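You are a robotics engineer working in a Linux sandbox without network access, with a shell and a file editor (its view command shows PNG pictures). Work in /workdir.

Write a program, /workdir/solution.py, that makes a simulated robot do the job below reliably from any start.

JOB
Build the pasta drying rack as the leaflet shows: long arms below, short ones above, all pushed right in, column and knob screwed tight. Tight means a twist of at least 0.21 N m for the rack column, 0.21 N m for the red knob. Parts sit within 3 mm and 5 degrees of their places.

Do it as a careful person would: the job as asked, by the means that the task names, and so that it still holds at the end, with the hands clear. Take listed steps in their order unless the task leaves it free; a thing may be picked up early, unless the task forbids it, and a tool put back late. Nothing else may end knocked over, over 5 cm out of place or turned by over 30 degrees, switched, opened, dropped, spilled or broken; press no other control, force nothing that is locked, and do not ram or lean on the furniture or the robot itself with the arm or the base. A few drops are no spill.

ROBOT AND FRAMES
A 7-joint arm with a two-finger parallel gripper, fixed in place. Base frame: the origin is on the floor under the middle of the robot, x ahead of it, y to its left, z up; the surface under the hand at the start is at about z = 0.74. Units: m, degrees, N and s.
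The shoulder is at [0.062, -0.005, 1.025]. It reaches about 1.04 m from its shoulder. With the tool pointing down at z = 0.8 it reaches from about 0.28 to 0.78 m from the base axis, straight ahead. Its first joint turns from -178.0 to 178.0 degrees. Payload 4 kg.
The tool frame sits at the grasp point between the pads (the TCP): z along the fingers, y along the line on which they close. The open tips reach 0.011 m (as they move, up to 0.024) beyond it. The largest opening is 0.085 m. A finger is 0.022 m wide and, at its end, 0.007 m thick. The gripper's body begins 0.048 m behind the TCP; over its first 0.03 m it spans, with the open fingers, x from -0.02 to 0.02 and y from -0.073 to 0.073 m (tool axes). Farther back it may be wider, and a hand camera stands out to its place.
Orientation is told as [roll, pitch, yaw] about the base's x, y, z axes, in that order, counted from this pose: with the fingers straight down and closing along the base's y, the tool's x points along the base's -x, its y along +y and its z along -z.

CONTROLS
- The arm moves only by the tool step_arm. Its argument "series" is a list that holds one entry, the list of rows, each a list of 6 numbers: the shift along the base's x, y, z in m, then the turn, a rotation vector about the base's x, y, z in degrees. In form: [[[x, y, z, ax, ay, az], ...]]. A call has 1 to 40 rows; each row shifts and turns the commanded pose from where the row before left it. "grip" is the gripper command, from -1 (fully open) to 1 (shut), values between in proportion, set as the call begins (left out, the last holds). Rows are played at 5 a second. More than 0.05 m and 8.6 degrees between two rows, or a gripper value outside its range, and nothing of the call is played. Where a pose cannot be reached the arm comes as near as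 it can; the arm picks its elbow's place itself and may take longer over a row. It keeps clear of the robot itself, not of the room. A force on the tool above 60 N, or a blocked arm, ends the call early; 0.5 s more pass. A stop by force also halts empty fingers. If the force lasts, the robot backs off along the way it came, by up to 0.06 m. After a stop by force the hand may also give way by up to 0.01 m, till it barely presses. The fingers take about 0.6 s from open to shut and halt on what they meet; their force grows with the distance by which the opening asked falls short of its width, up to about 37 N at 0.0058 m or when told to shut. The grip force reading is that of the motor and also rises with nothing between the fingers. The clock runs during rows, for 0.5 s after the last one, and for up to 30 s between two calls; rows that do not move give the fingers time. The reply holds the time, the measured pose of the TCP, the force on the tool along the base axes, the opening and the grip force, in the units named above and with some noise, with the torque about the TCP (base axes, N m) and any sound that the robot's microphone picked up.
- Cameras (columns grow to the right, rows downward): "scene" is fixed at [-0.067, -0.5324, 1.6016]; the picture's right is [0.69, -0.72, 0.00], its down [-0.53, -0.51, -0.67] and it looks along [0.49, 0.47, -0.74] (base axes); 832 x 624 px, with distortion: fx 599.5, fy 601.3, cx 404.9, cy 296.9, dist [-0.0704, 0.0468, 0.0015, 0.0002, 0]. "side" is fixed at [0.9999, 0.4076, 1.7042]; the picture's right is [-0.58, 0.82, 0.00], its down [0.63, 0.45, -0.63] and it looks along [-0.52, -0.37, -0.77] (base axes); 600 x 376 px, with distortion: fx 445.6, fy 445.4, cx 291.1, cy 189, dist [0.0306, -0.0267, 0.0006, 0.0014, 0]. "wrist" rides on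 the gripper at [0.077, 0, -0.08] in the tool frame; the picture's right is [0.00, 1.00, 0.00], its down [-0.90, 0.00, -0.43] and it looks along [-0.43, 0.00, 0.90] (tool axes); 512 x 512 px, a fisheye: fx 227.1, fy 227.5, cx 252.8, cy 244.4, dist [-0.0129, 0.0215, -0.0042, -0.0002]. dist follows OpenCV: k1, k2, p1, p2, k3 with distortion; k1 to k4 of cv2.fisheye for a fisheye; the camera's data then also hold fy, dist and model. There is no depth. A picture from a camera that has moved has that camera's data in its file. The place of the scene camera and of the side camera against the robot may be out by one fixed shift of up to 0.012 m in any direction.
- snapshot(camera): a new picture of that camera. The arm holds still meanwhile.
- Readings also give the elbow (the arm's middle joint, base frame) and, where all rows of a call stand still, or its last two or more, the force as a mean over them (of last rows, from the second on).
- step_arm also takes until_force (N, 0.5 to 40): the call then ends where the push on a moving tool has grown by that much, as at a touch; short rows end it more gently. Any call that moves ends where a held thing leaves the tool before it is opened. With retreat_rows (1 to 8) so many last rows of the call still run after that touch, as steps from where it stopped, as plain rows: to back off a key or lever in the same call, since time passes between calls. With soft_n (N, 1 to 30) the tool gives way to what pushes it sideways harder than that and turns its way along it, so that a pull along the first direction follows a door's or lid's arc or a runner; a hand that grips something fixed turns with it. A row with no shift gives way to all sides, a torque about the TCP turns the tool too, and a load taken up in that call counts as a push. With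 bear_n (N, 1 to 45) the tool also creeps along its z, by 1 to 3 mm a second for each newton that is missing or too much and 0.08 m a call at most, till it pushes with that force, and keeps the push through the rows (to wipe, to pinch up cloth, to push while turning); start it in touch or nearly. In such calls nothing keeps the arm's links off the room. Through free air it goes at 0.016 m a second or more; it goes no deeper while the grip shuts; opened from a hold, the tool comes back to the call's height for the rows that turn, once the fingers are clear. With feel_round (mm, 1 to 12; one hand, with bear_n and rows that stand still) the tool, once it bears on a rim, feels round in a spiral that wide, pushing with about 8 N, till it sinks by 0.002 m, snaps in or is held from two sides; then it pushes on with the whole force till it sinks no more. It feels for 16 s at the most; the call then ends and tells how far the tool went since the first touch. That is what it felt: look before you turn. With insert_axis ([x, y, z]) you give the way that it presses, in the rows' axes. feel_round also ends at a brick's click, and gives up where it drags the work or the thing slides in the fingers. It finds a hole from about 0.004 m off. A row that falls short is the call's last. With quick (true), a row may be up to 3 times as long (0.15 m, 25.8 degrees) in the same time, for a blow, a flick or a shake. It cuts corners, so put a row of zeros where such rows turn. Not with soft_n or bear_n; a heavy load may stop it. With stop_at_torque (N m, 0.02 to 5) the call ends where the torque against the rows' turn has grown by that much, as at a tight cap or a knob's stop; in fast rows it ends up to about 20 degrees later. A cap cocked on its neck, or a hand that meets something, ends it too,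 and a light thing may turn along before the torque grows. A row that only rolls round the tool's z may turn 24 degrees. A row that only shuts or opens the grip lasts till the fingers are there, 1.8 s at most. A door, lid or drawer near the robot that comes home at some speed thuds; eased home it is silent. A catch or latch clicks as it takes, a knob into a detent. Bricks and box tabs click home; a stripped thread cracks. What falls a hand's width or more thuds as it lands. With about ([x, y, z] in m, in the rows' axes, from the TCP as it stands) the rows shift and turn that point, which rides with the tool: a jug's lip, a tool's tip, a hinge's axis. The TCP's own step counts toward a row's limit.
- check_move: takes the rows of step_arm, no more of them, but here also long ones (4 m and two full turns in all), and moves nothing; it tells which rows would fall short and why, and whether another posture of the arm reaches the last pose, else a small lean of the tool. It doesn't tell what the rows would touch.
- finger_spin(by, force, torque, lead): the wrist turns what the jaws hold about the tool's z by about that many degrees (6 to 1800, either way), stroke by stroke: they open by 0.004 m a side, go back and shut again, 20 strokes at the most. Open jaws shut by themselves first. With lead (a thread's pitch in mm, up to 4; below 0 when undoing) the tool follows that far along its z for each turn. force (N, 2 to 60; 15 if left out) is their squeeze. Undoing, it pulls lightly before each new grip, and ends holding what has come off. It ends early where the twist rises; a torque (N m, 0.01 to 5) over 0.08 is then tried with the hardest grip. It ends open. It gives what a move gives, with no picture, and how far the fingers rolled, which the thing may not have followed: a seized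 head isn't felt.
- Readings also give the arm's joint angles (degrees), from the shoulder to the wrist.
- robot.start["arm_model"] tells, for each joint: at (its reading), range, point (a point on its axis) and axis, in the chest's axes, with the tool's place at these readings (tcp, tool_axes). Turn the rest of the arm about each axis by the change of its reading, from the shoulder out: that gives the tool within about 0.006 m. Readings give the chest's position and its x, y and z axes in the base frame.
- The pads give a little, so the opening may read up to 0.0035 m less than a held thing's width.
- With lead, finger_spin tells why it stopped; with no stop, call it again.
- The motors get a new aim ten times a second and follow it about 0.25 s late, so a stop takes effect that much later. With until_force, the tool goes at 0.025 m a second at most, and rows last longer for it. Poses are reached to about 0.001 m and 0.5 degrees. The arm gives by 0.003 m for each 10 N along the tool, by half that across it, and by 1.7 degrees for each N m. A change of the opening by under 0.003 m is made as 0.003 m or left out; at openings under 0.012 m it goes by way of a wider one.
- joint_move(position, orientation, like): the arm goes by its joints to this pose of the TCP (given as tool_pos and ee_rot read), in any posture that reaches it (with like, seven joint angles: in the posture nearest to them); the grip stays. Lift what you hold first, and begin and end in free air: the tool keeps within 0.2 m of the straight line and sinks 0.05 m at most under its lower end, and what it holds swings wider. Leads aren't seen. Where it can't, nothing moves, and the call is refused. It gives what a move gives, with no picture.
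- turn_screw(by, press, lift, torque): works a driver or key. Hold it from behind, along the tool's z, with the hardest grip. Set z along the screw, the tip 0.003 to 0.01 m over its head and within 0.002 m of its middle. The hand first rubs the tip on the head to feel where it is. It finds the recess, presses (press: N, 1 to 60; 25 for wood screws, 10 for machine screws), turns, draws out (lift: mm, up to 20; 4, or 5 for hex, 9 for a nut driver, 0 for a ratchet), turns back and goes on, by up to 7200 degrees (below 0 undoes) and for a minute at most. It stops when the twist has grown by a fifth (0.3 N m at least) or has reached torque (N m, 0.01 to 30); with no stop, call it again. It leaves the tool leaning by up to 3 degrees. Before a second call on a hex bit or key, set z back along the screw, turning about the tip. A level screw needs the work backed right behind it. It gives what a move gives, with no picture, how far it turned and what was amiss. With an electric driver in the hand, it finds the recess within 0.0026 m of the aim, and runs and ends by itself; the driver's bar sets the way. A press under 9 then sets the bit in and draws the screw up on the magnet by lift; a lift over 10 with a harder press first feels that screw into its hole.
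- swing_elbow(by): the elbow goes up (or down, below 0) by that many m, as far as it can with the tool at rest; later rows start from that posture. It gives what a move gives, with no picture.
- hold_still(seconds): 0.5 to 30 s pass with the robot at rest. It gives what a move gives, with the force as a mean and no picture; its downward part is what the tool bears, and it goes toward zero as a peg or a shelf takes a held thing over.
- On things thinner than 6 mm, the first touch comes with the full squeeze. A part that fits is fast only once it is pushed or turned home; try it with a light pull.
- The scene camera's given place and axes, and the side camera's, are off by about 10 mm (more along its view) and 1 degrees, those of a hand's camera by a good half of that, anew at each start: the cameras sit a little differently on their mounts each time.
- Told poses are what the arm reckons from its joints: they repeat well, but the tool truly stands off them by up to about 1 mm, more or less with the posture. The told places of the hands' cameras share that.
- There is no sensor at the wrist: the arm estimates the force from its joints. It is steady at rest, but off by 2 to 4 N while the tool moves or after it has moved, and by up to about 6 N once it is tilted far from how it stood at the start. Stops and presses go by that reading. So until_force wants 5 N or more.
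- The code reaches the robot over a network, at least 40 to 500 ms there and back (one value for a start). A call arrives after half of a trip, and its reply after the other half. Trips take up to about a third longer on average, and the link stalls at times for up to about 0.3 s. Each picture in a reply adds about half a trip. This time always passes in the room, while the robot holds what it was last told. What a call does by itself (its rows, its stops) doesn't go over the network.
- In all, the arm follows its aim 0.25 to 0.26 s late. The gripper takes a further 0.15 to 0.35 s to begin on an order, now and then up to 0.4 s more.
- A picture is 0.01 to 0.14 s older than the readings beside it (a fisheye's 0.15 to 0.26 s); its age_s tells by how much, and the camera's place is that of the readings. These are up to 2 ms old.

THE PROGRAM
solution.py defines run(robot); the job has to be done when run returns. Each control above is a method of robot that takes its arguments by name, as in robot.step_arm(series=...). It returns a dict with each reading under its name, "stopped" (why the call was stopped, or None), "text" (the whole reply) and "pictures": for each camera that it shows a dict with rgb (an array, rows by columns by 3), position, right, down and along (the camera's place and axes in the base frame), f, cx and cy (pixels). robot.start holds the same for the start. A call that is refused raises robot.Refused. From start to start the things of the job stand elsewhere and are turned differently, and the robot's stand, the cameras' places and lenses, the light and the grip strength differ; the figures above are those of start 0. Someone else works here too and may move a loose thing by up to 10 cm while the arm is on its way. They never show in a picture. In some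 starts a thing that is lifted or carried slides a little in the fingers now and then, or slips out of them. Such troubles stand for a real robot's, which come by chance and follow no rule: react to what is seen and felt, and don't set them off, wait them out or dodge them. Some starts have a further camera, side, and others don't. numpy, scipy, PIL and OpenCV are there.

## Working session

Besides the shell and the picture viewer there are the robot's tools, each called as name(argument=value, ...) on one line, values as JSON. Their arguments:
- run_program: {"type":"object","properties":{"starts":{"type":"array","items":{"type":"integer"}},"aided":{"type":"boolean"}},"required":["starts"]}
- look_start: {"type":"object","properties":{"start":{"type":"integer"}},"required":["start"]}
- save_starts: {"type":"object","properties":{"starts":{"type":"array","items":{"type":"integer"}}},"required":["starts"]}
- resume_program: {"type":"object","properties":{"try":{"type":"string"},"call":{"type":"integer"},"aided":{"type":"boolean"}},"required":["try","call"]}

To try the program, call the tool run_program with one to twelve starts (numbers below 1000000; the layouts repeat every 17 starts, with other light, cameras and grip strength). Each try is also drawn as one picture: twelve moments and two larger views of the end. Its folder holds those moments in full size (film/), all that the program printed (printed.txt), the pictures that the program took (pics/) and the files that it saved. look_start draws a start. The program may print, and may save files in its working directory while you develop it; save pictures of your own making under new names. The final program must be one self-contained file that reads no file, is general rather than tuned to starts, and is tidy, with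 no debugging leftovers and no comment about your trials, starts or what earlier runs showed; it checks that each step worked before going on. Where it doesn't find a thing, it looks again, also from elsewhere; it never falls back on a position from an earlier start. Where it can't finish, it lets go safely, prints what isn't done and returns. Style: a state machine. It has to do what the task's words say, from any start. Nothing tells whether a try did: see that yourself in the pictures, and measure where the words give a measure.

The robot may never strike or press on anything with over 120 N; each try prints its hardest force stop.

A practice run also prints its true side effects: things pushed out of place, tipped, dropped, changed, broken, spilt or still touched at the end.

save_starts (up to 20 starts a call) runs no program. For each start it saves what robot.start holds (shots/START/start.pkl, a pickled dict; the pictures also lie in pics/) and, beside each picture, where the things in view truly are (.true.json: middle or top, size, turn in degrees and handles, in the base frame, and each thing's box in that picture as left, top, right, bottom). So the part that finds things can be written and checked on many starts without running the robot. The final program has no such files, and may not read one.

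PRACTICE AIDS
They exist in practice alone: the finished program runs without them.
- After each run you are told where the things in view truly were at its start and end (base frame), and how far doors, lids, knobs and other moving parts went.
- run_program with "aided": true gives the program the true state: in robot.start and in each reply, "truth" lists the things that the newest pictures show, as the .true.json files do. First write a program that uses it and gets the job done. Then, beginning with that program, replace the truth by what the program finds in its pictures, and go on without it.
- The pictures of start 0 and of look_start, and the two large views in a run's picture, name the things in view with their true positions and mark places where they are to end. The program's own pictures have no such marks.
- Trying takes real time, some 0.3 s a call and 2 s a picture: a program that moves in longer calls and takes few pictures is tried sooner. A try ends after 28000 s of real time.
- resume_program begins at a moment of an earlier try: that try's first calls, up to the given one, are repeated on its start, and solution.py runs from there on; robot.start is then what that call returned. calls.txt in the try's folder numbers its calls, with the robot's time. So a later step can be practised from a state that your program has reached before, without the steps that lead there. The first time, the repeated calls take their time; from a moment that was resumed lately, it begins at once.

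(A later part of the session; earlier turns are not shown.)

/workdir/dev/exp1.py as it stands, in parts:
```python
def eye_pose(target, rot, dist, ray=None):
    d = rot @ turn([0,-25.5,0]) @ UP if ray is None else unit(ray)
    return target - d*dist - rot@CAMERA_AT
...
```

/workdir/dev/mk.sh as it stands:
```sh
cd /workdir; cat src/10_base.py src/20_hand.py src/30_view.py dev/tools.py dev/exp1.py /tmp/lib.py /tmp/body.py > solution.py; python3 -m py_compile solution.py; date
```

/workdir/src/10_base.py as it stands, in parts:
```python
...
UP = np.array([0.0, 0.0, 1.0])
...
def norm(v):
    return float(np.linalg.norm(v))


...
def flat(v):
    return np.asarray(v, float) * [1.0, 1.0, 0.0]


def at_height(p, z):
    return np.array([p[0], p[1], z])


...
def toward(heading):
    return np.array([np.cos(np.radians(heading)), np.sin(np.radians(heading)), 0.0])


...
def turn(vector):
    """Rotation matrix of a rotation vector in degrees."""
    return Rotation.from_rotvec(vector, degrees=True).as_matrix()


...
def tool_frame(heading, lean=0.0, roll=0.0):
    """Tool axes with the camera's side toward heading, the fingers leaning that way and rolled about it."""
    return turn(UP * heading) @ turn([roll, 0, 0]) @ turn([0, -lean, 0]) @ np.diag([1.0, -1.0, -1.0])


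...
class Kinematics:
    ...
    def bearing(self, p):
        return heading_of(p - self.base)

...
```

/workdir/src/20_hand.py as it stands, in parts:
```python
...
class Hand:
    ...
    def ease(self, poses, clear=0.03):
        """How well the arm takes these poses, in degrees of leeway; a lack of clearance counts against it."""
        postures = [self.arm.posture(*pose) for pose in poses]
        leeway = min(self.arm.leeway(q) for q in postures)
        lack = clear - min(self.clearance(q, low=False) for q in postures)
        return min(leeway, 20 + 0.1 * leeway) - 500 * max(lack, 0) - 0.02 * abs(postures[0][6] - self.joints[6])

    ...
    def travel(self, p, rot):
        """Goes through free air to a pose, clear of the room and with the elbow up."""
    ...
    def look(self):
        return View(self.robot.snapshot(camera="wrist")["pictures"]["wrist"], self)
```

```bash
cd /workdir; head -12 runs/017_start7/printed.txt; grep -v snapshot runs/017_start7/trace.txt | sed -n '4,34p' | cut -c1-250; cp /tmp/lib.py dev/lib_exp.py; cp /tmp/body.py dev/body_arm.py; cat > /tmp/body.py <<'E'
RESUME=None
def body(s,h,L):
    L.snapshot(camera='scene'); T=list(L.truth); 
    for b in (65,30,-5,-40):
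        h.travel(h.arm.base+toward(b)*0.45+UP*1.07,tool_frame(b,10)); h.look(); T+=L.truth
    discs=[t for t in T if t['name'] in('dark foot collar','large hub','small hub')]
    t=min(discs,key=lambda t:abs(norm(flat(np.array(t['centre'])-h.arm.base))-0.5)); c=np.array(t['centre']); b=h.arm.bearing(c)
    for hd,lean,dist,off in [(100,0,0.28,10),(100,0,0.13,25),(30,10,0.13,-20),(-70,40,0.14,40),(-110,15,0.15,0)]:
        def pose(d):
            rot=tool_frame(b+hd+d,lean); return eye_pose(c,rot,dist,ray=rot@turn([0,-off,0])@UP if off>0 else rot@turn([35 if off else -35,-25,0])@UP),rot
        P=max([pose(d) for d in (0,-20,20)],key=lambda P:min(15,h.ease([P])))
        P=(at_height(P[0],max(P[0][2],0.81)),P[1])
        h.travel(*P); h.look()
    print('t',h.reply['t'])
E
sh dev/mk.sh
```

```text
[184] large hub [381.0, -68.3, 739.5] 1.0
[186] gripped 0.0577
[188] held [-1.0, -0.2, 0.0] [-0.0005 -0.      1.    ] 0.5492957746478874
[190] in hand [-0.7, -0.7, -0.6] 0.5555555555555556
[190] foot [-1.3, -1.1, -0.0] 1.0
[194] down [0.8, 0.1, 231.7] [2.8 0.1 2.7]
[195] down [2.0, 0.3, 148.9] [ 5.31 -0.36  7.69]
[197] TRUE large hub [0.487, 0.22, 0.902] yaw 84.0 tilt 1 [0.89, 0.915] {}
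[200] TRUE large hub [0.487, 0.22, 0.902] yaw 84.0 tilt 0 [0.89, 0.914] {}
[203] arm [451.6, 429.9, 757.5] [1.     0.0093 0.    ] 0.888
[206] gripped 0.0121 [2.42 0.69 0.98]
[207]  on cradle [-0.3, -0.8, -0.0] [ 1.     0.004 -0.   ] 0.9078014184397163
181 step_arm {'series': (1, [0.0, 0.0, 0.0, 0.0, 0.0, 0.0]), 'grip': -0.9294117647058824} -> t 416.0 [0.4869, 0.1252, 0.9506] [-0.2, 45.2, -87.0] F [0.9, 0.2, -0.1] T [0.12, 0.33, -0.15] op 0.0827 0.1 q [-15, 32, -4, 102, -45, 69, 130] mean force: [0
182 step_arm {'series': (9, [-104.9, -196.9, -147.2, -5.0, -0.2, -3.3])} -> t 418.7 [0.3815, -0.072, 0.8029] [-0.1, 40.1, -90.1] F [1.8, 1.0, 1.4] T [0.01, 0.33, 0.14] op 0.0827 0.1 q [-38, 44, 4, 112, -38, 60, 161] mean force: [1.42, 0.54, 1.18]
183 step_arm {'series': (2, [0.0, 0.0, 0.0, 0.0, 0.0, 0.0])} -> t 419.9 [0.3815, -0.0718, 0.803] [-0.1, 40.2, -90.1] F [1.8, 1.0, 1.4] T [0.0, 0.34, 0.13] op 0.0827 0.1 q [-38, 44, 4, 112, -38, 60, 161] mean force: [1.82, 0.97, 1.4]
# large hub [381.0, -68.3, 739.5] 1.0
185 step_arm {'series': (4, [-1.0, -0.3, -39.0, 0.0, 0.0, 0.0])} -> t 422.0 [0.3808, -0.0725, 0.7637] [-0.1, 40.2, -90.1] F [0.6, 0.4, 2.8] T [-0.38, 0.13, -0.23] op 0.0827 0.0 q [-41, 50, 0, 112, -37, 54, 162] mean force: [0.85, 0.8, 2.3]
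186 step_arm {'series': (1, [0.0, 0.0, 0.0, 0.0, 0.0, 0.0]), 'grip': 1.0} -> t 423.9 [0.3808, -0.0726, 0.764] [-0.1, 40.1, -90.1] F [0.8, 0.7, 1.8] T [-0.31, 0.17, -0.19] op 0.0577 42.6 q [-41, 50, 0, 112, -37, 54, 162] mean force: [0.74, 0.61, 2.23]
# gripped 0.0577
187 step_arm {'series': (4, [0.0, 0.0, 30.0, 0.0, 0.0, 0.0])} -> t 425.5 [0.381, -0.0724, 0.7942] [-0.1, 40.1, -90.1] F [1.5, 0.2, -0.9] T [0.21, 0.31, -0.09] op 0.0577 41.9 q [-40, 45, 0, 112, -36, 57, 159] mean force: [1.68, 0.32, -0.52]
# held [-1.0, -0.2, 0.0] [-0.0005 -0.      1.    ] 0.5492957746478874
# CKPT 188 hub held
189 step_arm {'series': (36, [60.3, 335.3, 270.4, -83.6, -33.2, -95.8])} -> t 434.3 [0.4407, 0.2631, 1.0646] [-0.2, 40.0, 135.0] F [1.0, -0.5, 0.3] T [0.13, 0.24, -0.06] op 0.0577 43.3 q [66, 24, 10, 86, 36, 81, -110] mean force: [1.46, -0.89, -0.62]
# in hand [-0.7, -0.7, -0.6] 0.5555555555555556
# foot [-1.3, -1.1, -0.0] 1.0
191 step_arm {'series': (4, [40.4, -41.3, -29.4, 0.0, 0.0, 0.0])} -> t 436.4 [0.4816, 0.2215, 1.0351] [-0.1, 40.0, 135.0] F [0.7, -0.3, -0.3] T [-0.05, 0.09, 0.01] op 0.0577 42.9 q [60, 24, 12, 91, 37, 72, -108] mean force: [0.9, -0.39, -0.94]
192 step_arm {'series': (3, [0.0, 0.0, -20.0, 0.0, 0.0, 0.0])} -> t 437.8 [0.4816, 0.222, 1.0148] [-0.1, 40.1, 135.0] F [1.0, -1.3, 0.0] T [0.34, 0.03, -0.21] op 0.0577 42.5 q [60, 26, 12, 93, 38, 70, -111] mean force: [1.26, -1.27, 0.02]
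# CKPT 193 large hub over rod
194 step_arm {'series': (10, [0.0, 0.0, -30.0, 0.0, 0.0, 0.0]), 'until_force': 8} -> t 440.5 [0.4823, 0.222, 0.9965] [-0.3, 40.4, 134.8] F [2.8, 0.1, 2.7] T [0.35, 0.2, -0.02] op 0.0577 42.8 q [60, 27, 12, 95, 38, 67, -113] stopped in row 7: the forc
# down [0.8, 0.1, 231.7] [2.8 0.1 2.7]
195 step_arm {'series': (20, [-0.6, -0.2, -85.7, 0.0, 0.0, 0.0]), 'until_force': 18} -> t 445.2 [0.4835, 0.2221, 0.9137] [-0.5, 40.4, 134.7] F [5.2, -0.3, 7.7] T [0.08, 0.26, -0.28] op 0.0577 42.9 q [61, 34, 13, 101, 41, 56, -122] mean force: [5.31, 
# down [2.0, 0.3, 148.9] [ 5.31 -0.36  7.69]
# TRUE large hub [0.487, 0.22, 0.902] yaw 84.0 tilt 1 [0.89, 0.915] {}
198 step_arm {'series': (1, [0.0, 0.0, 0.0, 0.0, 0.0, 0.0]), 'grip': -0.8352941176470587} -> t 447.9 [0.4835, 0.2222, 0.9136] [-0.3, 40.4, 134.8] F [1.3, -0.7, 1.2] T [0.12, 0.21, -0.34] op 0.0784 0.0 q [61, 34, 13, 101, 41, 56, -121] mean force: [1.
199 step_arm {'series': (4, [-42.6, 42.2, 30.0, 0.0, 0.0, 0.0])} -> t 449.4 [0.4386, 0.2641, 0.9403] [-0.3, 40.4, 134.8] F [1.4, -1.3, -1.0] T [-0.01, -0.09, -0.19] op 0.0784 0.1 q [67, 33, 11, 97, 37, 65, -123] mean force: [1.09, -1.15, -0.84]
# TRUE large hub [0.487, 0.22, 0.902] yaw 84.0 tilt 0 [0.89, 0.914] {}
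# CKPT 200 hub on
201 step_arm {'series': (1, [0.0, 0.0, 0.0, 0.0, 0.0, 0.0]), 'grip': 0.48235294117647065} -> t 451.4 [0.4386, 0.264, 0.9401] [-0.3, 40.4, 134.8] F [1.4, -1.3, -1.0] T [0.0, -0.09, -0.19] op 0.0222 0.1 q [67, 33, 11, 97, 37, 65, -123] mean force: [1.3
202 step_arm {'series': (9, [-18.7, 166.4, -126.7, 9.4, 20.0, 45.0])} -> t 454.1 [0.4203, 0.4306, 0.8135] [0.0, 19.7, -179.1] F [-0.7, -0.9, 0.7] T [-0.04, 0.01, 0.05] op 0.0222 0.0 q [55, 43, -7, 94, 36, 38, -86] mean force: [-0.21, -0.57, 0.81]
# arm [451.6, 429.9, 757.5] [1.     0.0093 0.    ] 0.888
204 step_arm {'series': (3, [-1.4, -0.8, -20.0, 0.0, -0.0, -0.5])} -> t 455.9 [0.4185, 0.4294, 0.7927] [0.1, 19.7, -179.6] F [1.2, 0.4, 0.5] T [-0.02, 0.21, -0.2] op 0.0222 0.0 q [56, 45, -5, 95, 37, 36, -88] mean force: [1.31, 0.25, 0.51]
205 step_arm {'series': (4, [0.0, 0.0, -20.0, 0.0, 0.0, 0.0])} -> t 457.5 [0.4192, 0.4292, 0.7739] [0.1, 19.7, -179.6] F [2.1, 0.7, 1.1] T [0.01, 0.31, 0.11] op 0.0222 0.0 q [57, 47, -4, 95, 38, 33, -90] mean force: [1.98, 0.64, 1.11]
206 step_arm {'series': (1, [0.0, 0.0, 0.0, 0.0, 0.0, 0.0]), 'grip': 1.0} -> t 458.7 [0.4192, 0.4294, 0.774] [0.1, 19.7, -179.6] F [2.4, 0.9, 1.0] T [0.01, 0.31, 0.1] op 0.0121 42.6 q [57, 47, -4, 95, 38, 33, -90] mean force: [2.42, 0.69, 0.98]
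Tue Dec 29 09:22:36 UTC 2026
```

run_program(starts=[17,18,19,20,21,22,23,24,25], aided=true)

```text
start 17: the program ran to its end; ended at 42 s after 25 calls; force stops 0; side effects: none; picture: runs/018_start17/film.png
truly, at the start (base frame, m): marble foot middle [0.525, 0.046, 0.768], turned -83.0 degrees; dark foot collar middle [0.343, -0.043, 0.749], turned -147.0 degrees; large hub middle [0.314, -0.3, 0.752], turned 57.0 degrees; long rack arm middle [0.421, 0.435, 0.758], turned -88.0 degrees; long rack arm middle [0.423, 0.397, 0.758], turned -88.0 degrees; long rack arm middle [0.424, 0.359, 0.758], turned -88.0 degrees; long rack arm middle [0.426, 0.321, 0.758], turned -88.0 degrees; long rack arm middle [0.427, 0.283, 0.758], turned -88.0 degrees; long rack arm middle [0.429, 0.245, 0.758], turned -88.0 degrees; spacer sleeve middle [0.56, -0.481, 0.758], turned 68.0 degrees; small hub middle [0.478, -0.486, 0.752], turned 68.0 degrees; short rack arm middle [0.497, -0.22, 0.758], turned -117.0 degrees; short rack arm middle [0.48, -0.253, 0.758], turned -117.0 degrees; short rack arm middle [0.463, -0.287, 0.758], turned -117.0 degrees; short rack arm middle [0.445, -0.321, 0.758], turned -117.0 degrees; rack column middle [0.747, -0.383, 0.754], turned 150.0 degrees
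truly, at the end (base frame, m): marble foot middle [0.525, 0.046, 0.768], turned -83.0 degrees; dark foot collar middle [0.343, -0.043, 0.749], turned -147.0 degrees; large hub middle [0.354, -0.348, 0.752], turned 57.0 degrees; long rack arm middle [0.421, 0.435, 0.758], turned -88.0 degrees; long rack arm middle [0.423, 0.397, 0.758], turned -88.0 degrees; long rack arm middle [0.424, 0.359, 0.758], turned -88.0 degrees; long rack arm middle [0.426, 0.321, 0.758], turned -88.0 degrees; long rack arm middle [0.427, 0.283, 0.758], turned -88.0 degrees; long rack arm middle [0.429, 0.245, 0.758], turned -88.0 degrees; spacer sleeve middle [0.56, -0.481, 0.758], turned 68.0 degrees; small hub middle [0.478, -0.486, 0.752], turned 68.0 degrees; short rack arm middle [0.497, -0.22, 0.758], turned -117.0 degrees; short rack arm middle [0.48, -0.253, 0.758], turned -117.0 degrees; short rack arm middle [0.463, -0.287, 0.758], turned -117.0 degrees; short rack arm middle [0.445, -0.321, 0.758], turned -117.0 degrees; rack column middle [0.747, -0.383, 0.754], turned 150.0 degrees
t 41.8

start 18: the program ran to its end; ended at 39 s after 24 calls; force stops 0; side effects: none; picture: runs/018_start18/film.png
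truly, at the start (base frame, m): marble foot middle [0.492, 0.412, 0.768], turned -80.0 degrees; dark foot collar middle [0.7, 0.102, 0.749], turned 42.0 degrees; large hub middle [0.533, 0.011, 0.752], turned -18.0 degrees; long rack arm middle [0.2, 0.678, 0.758], turned -79.0 degrees; long rack arm middle [0.208, 0.641, 0.758], turned -79.0 degrees; long rack arm middle [0.215, 0.604, 0.758], turned -79.0 degrees; long rack arm middle [0.223, 0.566, 0.758], turned -79.0 degrees; long rack arm middle [0.23, 0.529, 0.758], turned -79.0 degrees; long rack arm middle [0.238, 0.492, 0.758], turned -79.0 degrees; spacer sleeve middle [0.855, 0.289, 0.758], turned -39.0 degrees; small hub middle [0.645, 0.041, 0.752], turned -172.0 degrees; short rack arm middle [0.551, 0.216, 0.758], turned -16.0 degrees; short rack arm middle [0.588, 0.206, 0.758], turned -16.0 degrees; short rack arm middle [0.624, 0.195, 0.758], turned -16.0 degrees; short rack arm middle [0.661, 0.185, 0.758], turned -16.0 degrees; rack column middle [0.895, 0.144, 0.754], turned 87.0 degrees
truly, at the end (base frame, m): marble foot middle [0.492, 0.412, 0.768], turned -80.0 degrees; dark foot collar middle [0.7, 0.102, 0.749], turned 42.0 degrees; large hub middle [0.533, 0.011, 0.752], turned -18.0 degrees; long rack arm middle [0.2, 0.678, 0.758], turned -79.0 degrees; long rack arm middle [0.208, 0.641, 0.758], turned -79.0 degrees; long rack arm middle [0.215, 0.604, 0.758], turned -79.0 degrees; long rack arm middle [0.223, 0.566, 0.758], turned -79.0 degrees; long rack arm middle [0.23, 0.529, 0.758], turned -79.0 degrees; long rack arm middle [0.238, 0.492, 0.758], turned -79.0 degrees; spacer sleeve middle [0.855, 0.289, 0.758], turned -39.0 degrees; small hub middle [0.645, 0.041, 0.752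], turned -172.0 degrees; short rack arm middle [0.551, 0.216, 0.758], turned -16.0 degrees; short rack arm middle [0.588, 0.206, 0.758], turned -16.0 degrees; short rack arm middle [0.624, 0.195, 0.758], turned -16.0 degrees; short rack arm middle [0.661, 0.185, 0.758], turned -16.0 degrees; rack column middle [0.895, 0.144, 0.754], turned 87.0 degrees
t 38.5

start 19: the program ran to its end; ended at 36 s after 22 calls; force stops 0; side effects: none; picture: runs/018_start19/film.png
truly, at the start (base frame, m): marble foot middle [0.352, 0.279, 0.768], turned 44.0 degrees; dark foot collar middle [0.446, 0.428, 0.749], turned -55.0 degrees; large hub middle [0.534, 0.256, 0.752], turned 30.0 degrees; long rack arm middle [0.067, 0.606, 0.758], turned -40.0 degrees; long rack arm middle [0.097, 0.581, 0.758], turned -40.0 degrees; long rack arm middle [0.126, 0.557, 0.758], turned -40.0 degrees; long rack arm middle [0.155, 0.533, 0.758], turned -40.0 degrees; long rack arm middle [0.184, 0.508, 0.758], turned -40.0 degrees; long rack arm middle [0.213, 0.484, 0.758], turned -40.0 degrees; spacer sleeve middle [0.78, -0.035, 0.758], turned -63.0 degrees; small hub middle [0.607, -0.062, 0.752], turned 147.0 degrees; short rack arm middle [0.519, 0.116, 0.758], turned -33.0 degrees; short rack arm middle [0.551, 0.095, 0.758], turned -33.0 degrees; short rack arm middle [0.583, 0.074, 0.758], turned -33.0 degrees; short rack arm middle [0.614, 0.053, 0.758], turned -33.0 degrees; rack column middle [0.843, 0.142, 0.754], turned 80.0 degrees
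truly, at the end (base frame, m): marble foot middle [0.352, 0.279, 0.768], turned 44.0 degrees; dark foot collar middle [0.446, 0.428, 0.749], turned -55.0 degrees; large hub middle [0.559, 0.301, 0.752], turned 30.0 degrees; long rack arm middle [0.067, 0.606, 0.758], turned -40.0 degrees; long rack arm middle [0.097, 0.581, 0.758], turned -40.0 degrees; long rack arm middle [0.126, 0.557, 0.758], turned -40.0 degrees; long rack arm middle [0.155, 0.533, 0.758], turned -40.0 degrees; long rack arm middle [0.184, 0.508, 0.758], turned -40.0 degrees; long rack arm middle [0.213, 0.484, 0.758], turned -40.0 degrees; spacer sleeve middle [0.78, -0.035, 0.758], turned -63.0 degrees; small hub middle [0.607, -0.062, 0.752], turned 147.0 degrees; short rack arm middle [0.519, 0.116, 0.758], turned -33.0 degrees; short rack arm middle [0.551, 0.095, 0.758], turned -33.0 degrees; short rack arm middle [0.583, 0.074, 0.758], turned -33.0 degrees; short rack arm middle [0.614, 0.053, 0.758], turned -33.0 degrees; rack column middle [0.843, 0.142, 0.754], turned 80.0 degrees
t 36.2

start 20: the program ran to its end; ended at 38 s after 22 calls; force stops 0; side effects: none; picture: runs/018_start20/film.png
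truly, at the start (base frame, m): marble foot middle [0.397, 0.038, 0.768], turned -58.0 degrees; dark foot collar middle [0.596, -0.253, 0.749], turned -145.0 degrees; large hub middle [0.472, -0.208, 0.752], turned -26.0 degrees; long rack arm middle [0.316, 0.438, 0.758], turned -90.0 degrees; long rack arm middle [0.316, 0.4, 0.758], turned -90.0 degrees; long rack arm middle [0.316, 0.362, 0.758], turned -90.0 degrees; long rack arm middle [0.316, 0.324, 0.758], turned -90.0 degrees; long rack arm middle [0.316, 0.286, 0.758], turned -90.0 degrees; long rack arm middle [0.316, 0.248, 0.758], turned -90.0 degrees; spacer sleeve middle [0.359, -0.171, 0.758], turned -140.0 degrees; small hub middle [0.297, -0.434, 0.752], turned 3.0 degrees; short rack arm middle [0.293, -0.247, 0.758], turned -71.0 degrees; short rack arm middle [0.305, -0.283, 0.758], turned -71.0 degrees; short rack arm middle [0.317, -0.319, 0.758], turned -71.0 degrees; short rack arm middle [0.33, -0.355, 0.758], turned -71.0 degrees; rack column middle [0.626, -0.453, 0.754], turned -46.0 degrees
truly, at the end (base frame, m): marble foot middle [0.397, 0.038, 0.768], turned -58.0 degrees; dark foot collar middle [0.596, -0.253, 0.749], turned -145.0 degrees; large hub middle [0.472, -0.208, 0.752], turned -26.0 degrees; long rack arm middle [0.316, 0.438, 0.758], turned -90.0 degrees; long rack arm middle [0.316, 0.4, 0.758], turned -90.0 degrees; long rack arm middle [0.316, 0.362, 0.758], turned -90.0 degrees; long rack arm middle [0.316, 0.324, 0.758], turned -90.0 degrees; long rack arm middle [0.316, 0.286, 0.758], turned -90.0 degrees; long rack arm middle [0.316, 0.248, 0.758], turned -90.0 degrees; spacer sleeve middle [0.359, -0.171, 0.758], turned -140.0 degrees; small hub middle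 [0.233, -0.455, 0.752], turned 3.0 degrees; short rack arm middle [0.293, -0.247, 0.758], turned -71.0 degrees; short rack arm middle [0.305, -0.283, 0.758], turned -71.0 degrees; short rack arm middle [0.317, -0.319, 0.758], turned -71.0 degrees; short rack arm middle [0.33, -0.355, 0.758], turned -71.0 degrees; rack column middle [0.626, -0.453, 0.754], turned -46.0 degrees
t 38.0

start 21: the program ran to its end; ended at 36 s after 22 calls; force stops 0; side effects: none; picture: runs/018_start21/film.png
truly, at the start (base frame, m): marble foot middle [0.325, 0.34, 0.768], turned 35.0 degrees; dark foot collar middle [0.523, 0.303, 0.749], turned 49.0 degrees; large hub middle [0.717, -0.021, 0.752], turned -29.0 degrees; long rack arm middle [0.065, 0.612, 0.758], turned -44.0 degrees; long rack arm middle [0.093, 0.586, 0.758], turned -44.0 degrees; long rack arm middle [0.12, 0.56, 0.758], turned -44.0 degrees; long rack arm middle [0.148, 0.533, 0.758], turned -44.0 degrees; long rack arm middle [0.175, 0.507, 0.758], turned -44.0 degrees; long rack arm middle [0.202, 0.481, 0.758], turned -44.0 degrees; spacer sleeve middle [0.703, 0.093, 0.758], turned -31.0 degrees; small hub middle [0.471, 0.226, 0.752], turned 1.0 degrees; short rack arm middle [0.577, 0.102, 0.758], turned -68.0 degrees; short rack arm middle [0.591, 0.067, 0.758], turned -68.0 degrees; short rack arm middle [0.606, 0.032, 0.758], turned -68.0 degrees; short rack arm middle [0.62, -0.003, 0.758], turned -68.0 degrees; rack column middle [0.778, 0.133, 0.754], turned -62.0 degrees
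truly, at the end (base frame, m): marble foot middle [0.325, 0.34, 0.768], turned 35.0 degrees; dark foot collar middle [0.523, 0.303, 0.749], turned 49.0 degrees; large hub middle [0.717, -0.021, 0.752], turned -29.0 degrees; long rack arm middle [0.065, 0.612, 0.758], turned -44.0 degrees; long rack arm middle [0.093, 0.586, 0.758], turned -44.0 degrees; long rack arm middle [0.12, 0.56, 0.758], turned -44.0 degrees; long rack arm middle [0.148, 0.533, 0.758], turned -44.0 degrees; long rack arm middle [0.175, 0.507, 0.758], turned -44.0 degrees; long rack arm middle [0.202, 0.481, 0.758], turned -44.0 degrees; spacer sleeve middle [0.703, 0.093, 0.758], turned -31.0 degrees; small hub middle [0.412, 0.163, 0.752], turned 2.0 degrees; short rack arm middle [0.577, 0.102, 0.758], turned -68.0 degrees; short rack arm middle [0.591, 0.067, 0.758], turned -68.0 degrees; short rack arm middle [0.606, 0.032, 0.758], turned -68.0 degrees; short rack arm middle [0.62, -0.003, 0.758], turned -68.0 degrees; rack column middle [0.778, 0.133, 0.754], turned -62.0 degrees
t 35.6

start 22: the program ran to its end; ended at 36 s after 22 calls; force stops 0; side effects: none; picture: runs/018_start22/film.png
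truly, at the start (base frame, m): marble foot middle [0.512, 0.169, 0.768], turned -3.0 degrees; dark foot collar middle [0.376, 0.023, 0.749], turned 116.0 degrees; large hub middle [0.337, -0.378, 0.752], turned 115.0 degrees; long rack arm middle [0.466, 0.545, 0.758], turned -93.0 degrees; long rack arm middle [0.465, 0.507, 0.758], turned -93.0 degrees; long rack arm middle [0.463, 0.469, 0.758], turned -93.0 degrees; long rack arm middle [0.461, 0.431, 0.758], turned -93.0 degrees; long rack arm middle [0.459, 0.393, 0.758], turned -93.0 degrees; long rack arm middle [0.458, 0.355, 0.758], turned -93.0 degrees; spacer sleeve middle [0.625, -0.209, 0.758], turned -63.0 degrees; small hub middle [0.426, -0.307, 0.752], turned -72.0 degrees; short rack arm middle [0.528, -0.117, 0.758], turned -90.0 degrees; short rack arm middle [0.528, -0.155, 0.758], turned -90.0 degrees; short rack arm middle [0.528, -0.193, 0.758], turned -90.0 degrees; short rack arm middle [0.528, -0.231, 0.758], turned -90.0 degrees; rack column middle [0.578, -0.379, 0.754], turned 12.0 degrees
truly, at the end (base frame, m): marble foot middle [0.512, 0.169, 0.768], turned -3.0 degrees; dark foot collar middle [0.376, 0.023, 0.749], turned 116.0 degrees; large hub middle [0.337, -0.378, 0.752], turned 115.0 degrees; long rack arm middle [0.466, 0.545, 0.758], turned -93.0 degrees; long rack arm middle [0.465, 0.507, 0.758], turned -93.0 degrees; long rack arm middle [0.463, 0.469, 0.758], turned -93.0 degrees; long rack arm middle [0.461, 0.431, 0.758], turned -93.0 degrees; long rack arm middle [0.459, 0.393, 0.758], turned -93.0 degrees; long rack arm middle [0.458, 0.355, 0.758], turned -93.0 degrees; spacer sleeve middle [0.625, -0.209, 0.758], turned -63.0 degrees; small hub middle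 [0.426, -0.307, 0.752], turned -72.0 degrees; short rack arm middle [0.528, -0.117, 0.758], turned -90.0 degrees; short rack arm middle [0.528, -0.155, 0.758], turned -90.0 degrees; short rack arm middle [0.528, -0.193, 0.758], turned -90.0 degrees; short rack arm middle [0.528, -0.231, 0.758], turned -90.0 degrees; rack column middle [0.578, -0.379, 0.754], turned 12.0 degrees
t 36.1

start 23: the program ran to its end; ended at 36 s after 22 calls; force stops 0; side effects: none; picture: runs/018_start23/film.png
truly, at the start (base frame, m): marble foot middle [0.358, 0.404, 0.768], turned -30.0 degrees; dark foot collar middle [0.701, 0.305, 0.749], turned -116.0 degrees; large hub middle [0.251, 0.274, 0.752], turned 94.0 degrees; long rack arm middle [0.17, 0.744, 0.758], turned -82.0 degrees; long rack arm middle [0.175, 0.706, 0.758], turned -82.0 degrees; long rack arm middle [0.18, 0.668, 0.758], turned -82.0 degrees; long rack arm middle [0.186, 0.631, 0.758], turned -82.0 degrees; long rack arm middle [0.191, 0.593, 0.758], turned -82.0 degrees; long rack arm middle [0.196, 0.555, 0.758], turned -82.0 degrees; spacer sleeve middle [0.569, 0.222, 0.758], turned -137.0 degrees; small hub middle [0.813, 0.272, 0.752], turned -139.0 degrees; short rack arm middle [0.429, 0.197, 0.758], turned -77.0 degrees; short rack arm middle [0.437, 0.16, 0.758], turned -77.0 degrees; short rack arm middle [0.446, 0.123, 0.758], turned -77.0 degrees; short rack arm middle [0.454, 0.086, 0.758], turned -77.0 degrees; rack column middle [0.659, 0.082, 0.754], turned -73.0 degrees
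truly, at the end (base frame, m): marble foot middle [0.358, 0.404, 0.768], turned -30.0 degrees; dark foot collar middle [0.701, 0.305, 0.749], turned -116.0 degrees; large hub middle [0.251, 0.274, 0.752], turned 94.0 degrees; long rack arm middle [0.17, 0.744, 0.758], turned -82.0 degrees; long rack arm middle [0.175, 0.706, 0.758], turned -82.0 degrees; long rack arm middle [0.18, 0.668, 0.758], turned -82.0 degrees; long rack arm middle [0.186, 0.631, 0.758], turned -82.0 degrees; long rack arm middle [0.191, 0.593, 0.758], turned -82.0 degrees; long rack arm middle [0.196, 0.555, 0.758], turned -82.0 degrees; spacer sleeve middle [0.569, 0.222, 0.758], turned -137.0 degrees; small hub middle [0.813, 0.272, 0.752], turned -139.0 degrees; short rack arm middle [0.429, 0.197, 0.758], turned -77.0 degrees; short rack arm middle [0.437, 0.16, 0.758], turned -77.0 degrees; short rack arm middle [0.446, 0.123, 0.758], turned -77.0 degrees; short rack arm middle [0.454, 0.086, 0.758], turned -77.0 degrees; rack column middle [0.659, 0.082, 0.754], turned -73.0 degrees
t 35.5

start 24: the program ran to its end; ended at 39 s after 22 calls; force stops 0; side effects: none; picture: runs/018_start24/film.png
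truly, at the start (base frame, m): marble foot middle [0.487, 0.221, 0.768], turned -57.0 degrees; dark foot collar middle [0.55, -0.341, 0.749], turned 8.0 degrees; large hub middle [0.382, -0.068, 0.752], turned -141.0 degrees; long rack arm middle [0.45, 0.622, 0.758], turned -89.0 degrees; long rack arm middle [0.45, 0.584, 0.758], turned -89.0 degrees; long rack arm middle [0.451, 0.546, 0.758], turned -89.0 degrees; long rack arm middle [0.451, 0.508, 0.758], turned -89.0 degrees; long rack arm middle [0.452, 0.47, 0.758], turned -89.0 degrees; long rack arm middle [0.453, 0.432, 0.758], turned -89.0 degrees; spacer sleeve middle [0.659, -0.354, 0.758], turned -27.0 degrees; small hub middle [0.442, 0.046, 0.752], turned -43.0 degrees; short rack arm middle [0.498, -0.126, 0.758], turned -84.0 degrees; short rack arm middle [0.502, -0.164, 0.758], turned -84.0 degrees; short rack arm middle [0.506, -0.202, 0.758], turned -84.0 degrees; short rack arm middle [0.51, -0.239, 0.758], turned -84.0 degrees; rack column middle [0.624, -0.16, 0.754], turned -79.0 degrees
truly, at the end (base frame, m): marble foot middle [0.487, 0.221, 0.768], turned -57.0 degrees; dark foot collar middle [0.55, -0.341, 0.749], turned 8.0 degrees; large hub middle [0.382, -0.068, 0.752], turned -141.0 degrees; long rack arm middle [0.45, 0.622, 0.758], turned -89.0 degrees; long rack arm middle [0.45, 0.584, 0.758], turned -89.0 degrees; long rack arm middle [0.451, 0.546, 0.758], turned -89.0 degrees; long rack arm middle [0.451, 0.508, 0.758], turned -89.0 degrees; long rack arm middle [0.452, 0.47, 0.758], turned -89.0 degrees; long rack arm middle [0.453, 0.432, 0.758], turned -89.0 degrees; spacer sleeve middle [0.659, -0.354, 0.758], turned -27.0 degrees; small hub middle [0.442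, 0.046, 0.752], turned -43.0 degrees; short rack arm middle [0.498, -0.126, 0.758], turned -84.0 degrees; short rack arm middle [0.502, -0.164, 0.758], turned -84.0 degrees; short rack arm middle [0.506, -0.202, 0.758], turned -84.0 degrees; short rack arm middle [0.51, -0.239, 0.758], turned -84.0 degrees; rack column middle [0.624, -0.16, 0.754], turned -79.0 degrees
t 38.5

start 25: the program ran to its end; ended at 36 s after 23 calls; force stops 0; side effects: none; picture: runs/018_start25/film.png
truly, at the start (base frame, m): marble foot middle [0.27, 0.399, 0.768], turned -34.0 degrees; dark foot collar middle [0.327, 0.189, 0.749], turned 3.0 degrees; large hub middle [0.426, 0.247, 0.752], turned -135.0 degrees; long rack arm middle [0.108, 0.728, 0.758], turned -81.0 degrees; long rack arm middle [0.115, 0.69, 0.758], turned -81.0 degrees; long rack arm middle [0.121, 0.653, 0.758], turned -81.0 degrees; long rack arm middle [0.127, 0.615, 0.758], turned -81.0 degrees; long rack arm middle [0.133, 0.578, 0.758], turned -81.0 degrees; long rack arm middle [0.139, 0.54, 0.758], turned -81.0 degrees; spacer sleeve middle [0.735, 0.186, 0.758], turned -23.0 degrees; small hub middle [0.656, -0.053, 0.752], turned 60.0 degrees; short rack arm middle [0.547, 0.17, 0.758], turned -69.0 degrees; short rack arm middle [0.561, 0.134, 0.758], turned -69.0 degrees; short rack arm middle [0.574, 0.099, 0.758], turned -69.0 degrees; short rack arm middle [0.588, 0.063, 0.758], turned -69.0 degrees; rack column middle [0.785, 0.08, 0.754], turned -165.0 degrees
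truly, at the end (base frame, m): marble foot middle [0.27, 0.399, 0.768], turned -34.0 degrees; dark foot collar middle [0.327, 0.189, 0.749], turned 3.0 degrees; large hub middle [0.426, 0.247, 0.752], turned -135.0 degrees; long rack arm middle [0.108, 0.728, 0.758], turned -81.0 degrees; long rack arm middle [0.115, 0.69, 0.758], turned -81.0 degrees; long rack arm middle [0.121, 0.653, 0.758], turned -81.0 degrees; long rack arm middle [0.127, 0.615, 0.758], turned -81.0 degrees; long rack arm middle [0.133, 0.578, 0.758], turned -81.0 degrees; long rack arm middle [0.139, 0.54, 0.758], turned -81.0 degrees; spacer sleeve middle [0.735, 0.186, 0.758], turned -23.0 degrees; small hub middle [0.656, -0.053, 0.752], turned 60.0 degrees; short rack arm middle [0.547, 0.17, 0.758], turned -69.0 degrees; short rack arm middle [0.561, 0.134, 0.758], turned -69.0 degrees; short rack arm middle [0.574, 0.099, 0.758], turned -69.0 degrees; short rack arm middle [0.588, 0.063, 0.758], turned -69.0 degrees; rack column middle [0.785, 0.08, 0.754], turned -165.0 degrees
t 36.2
```

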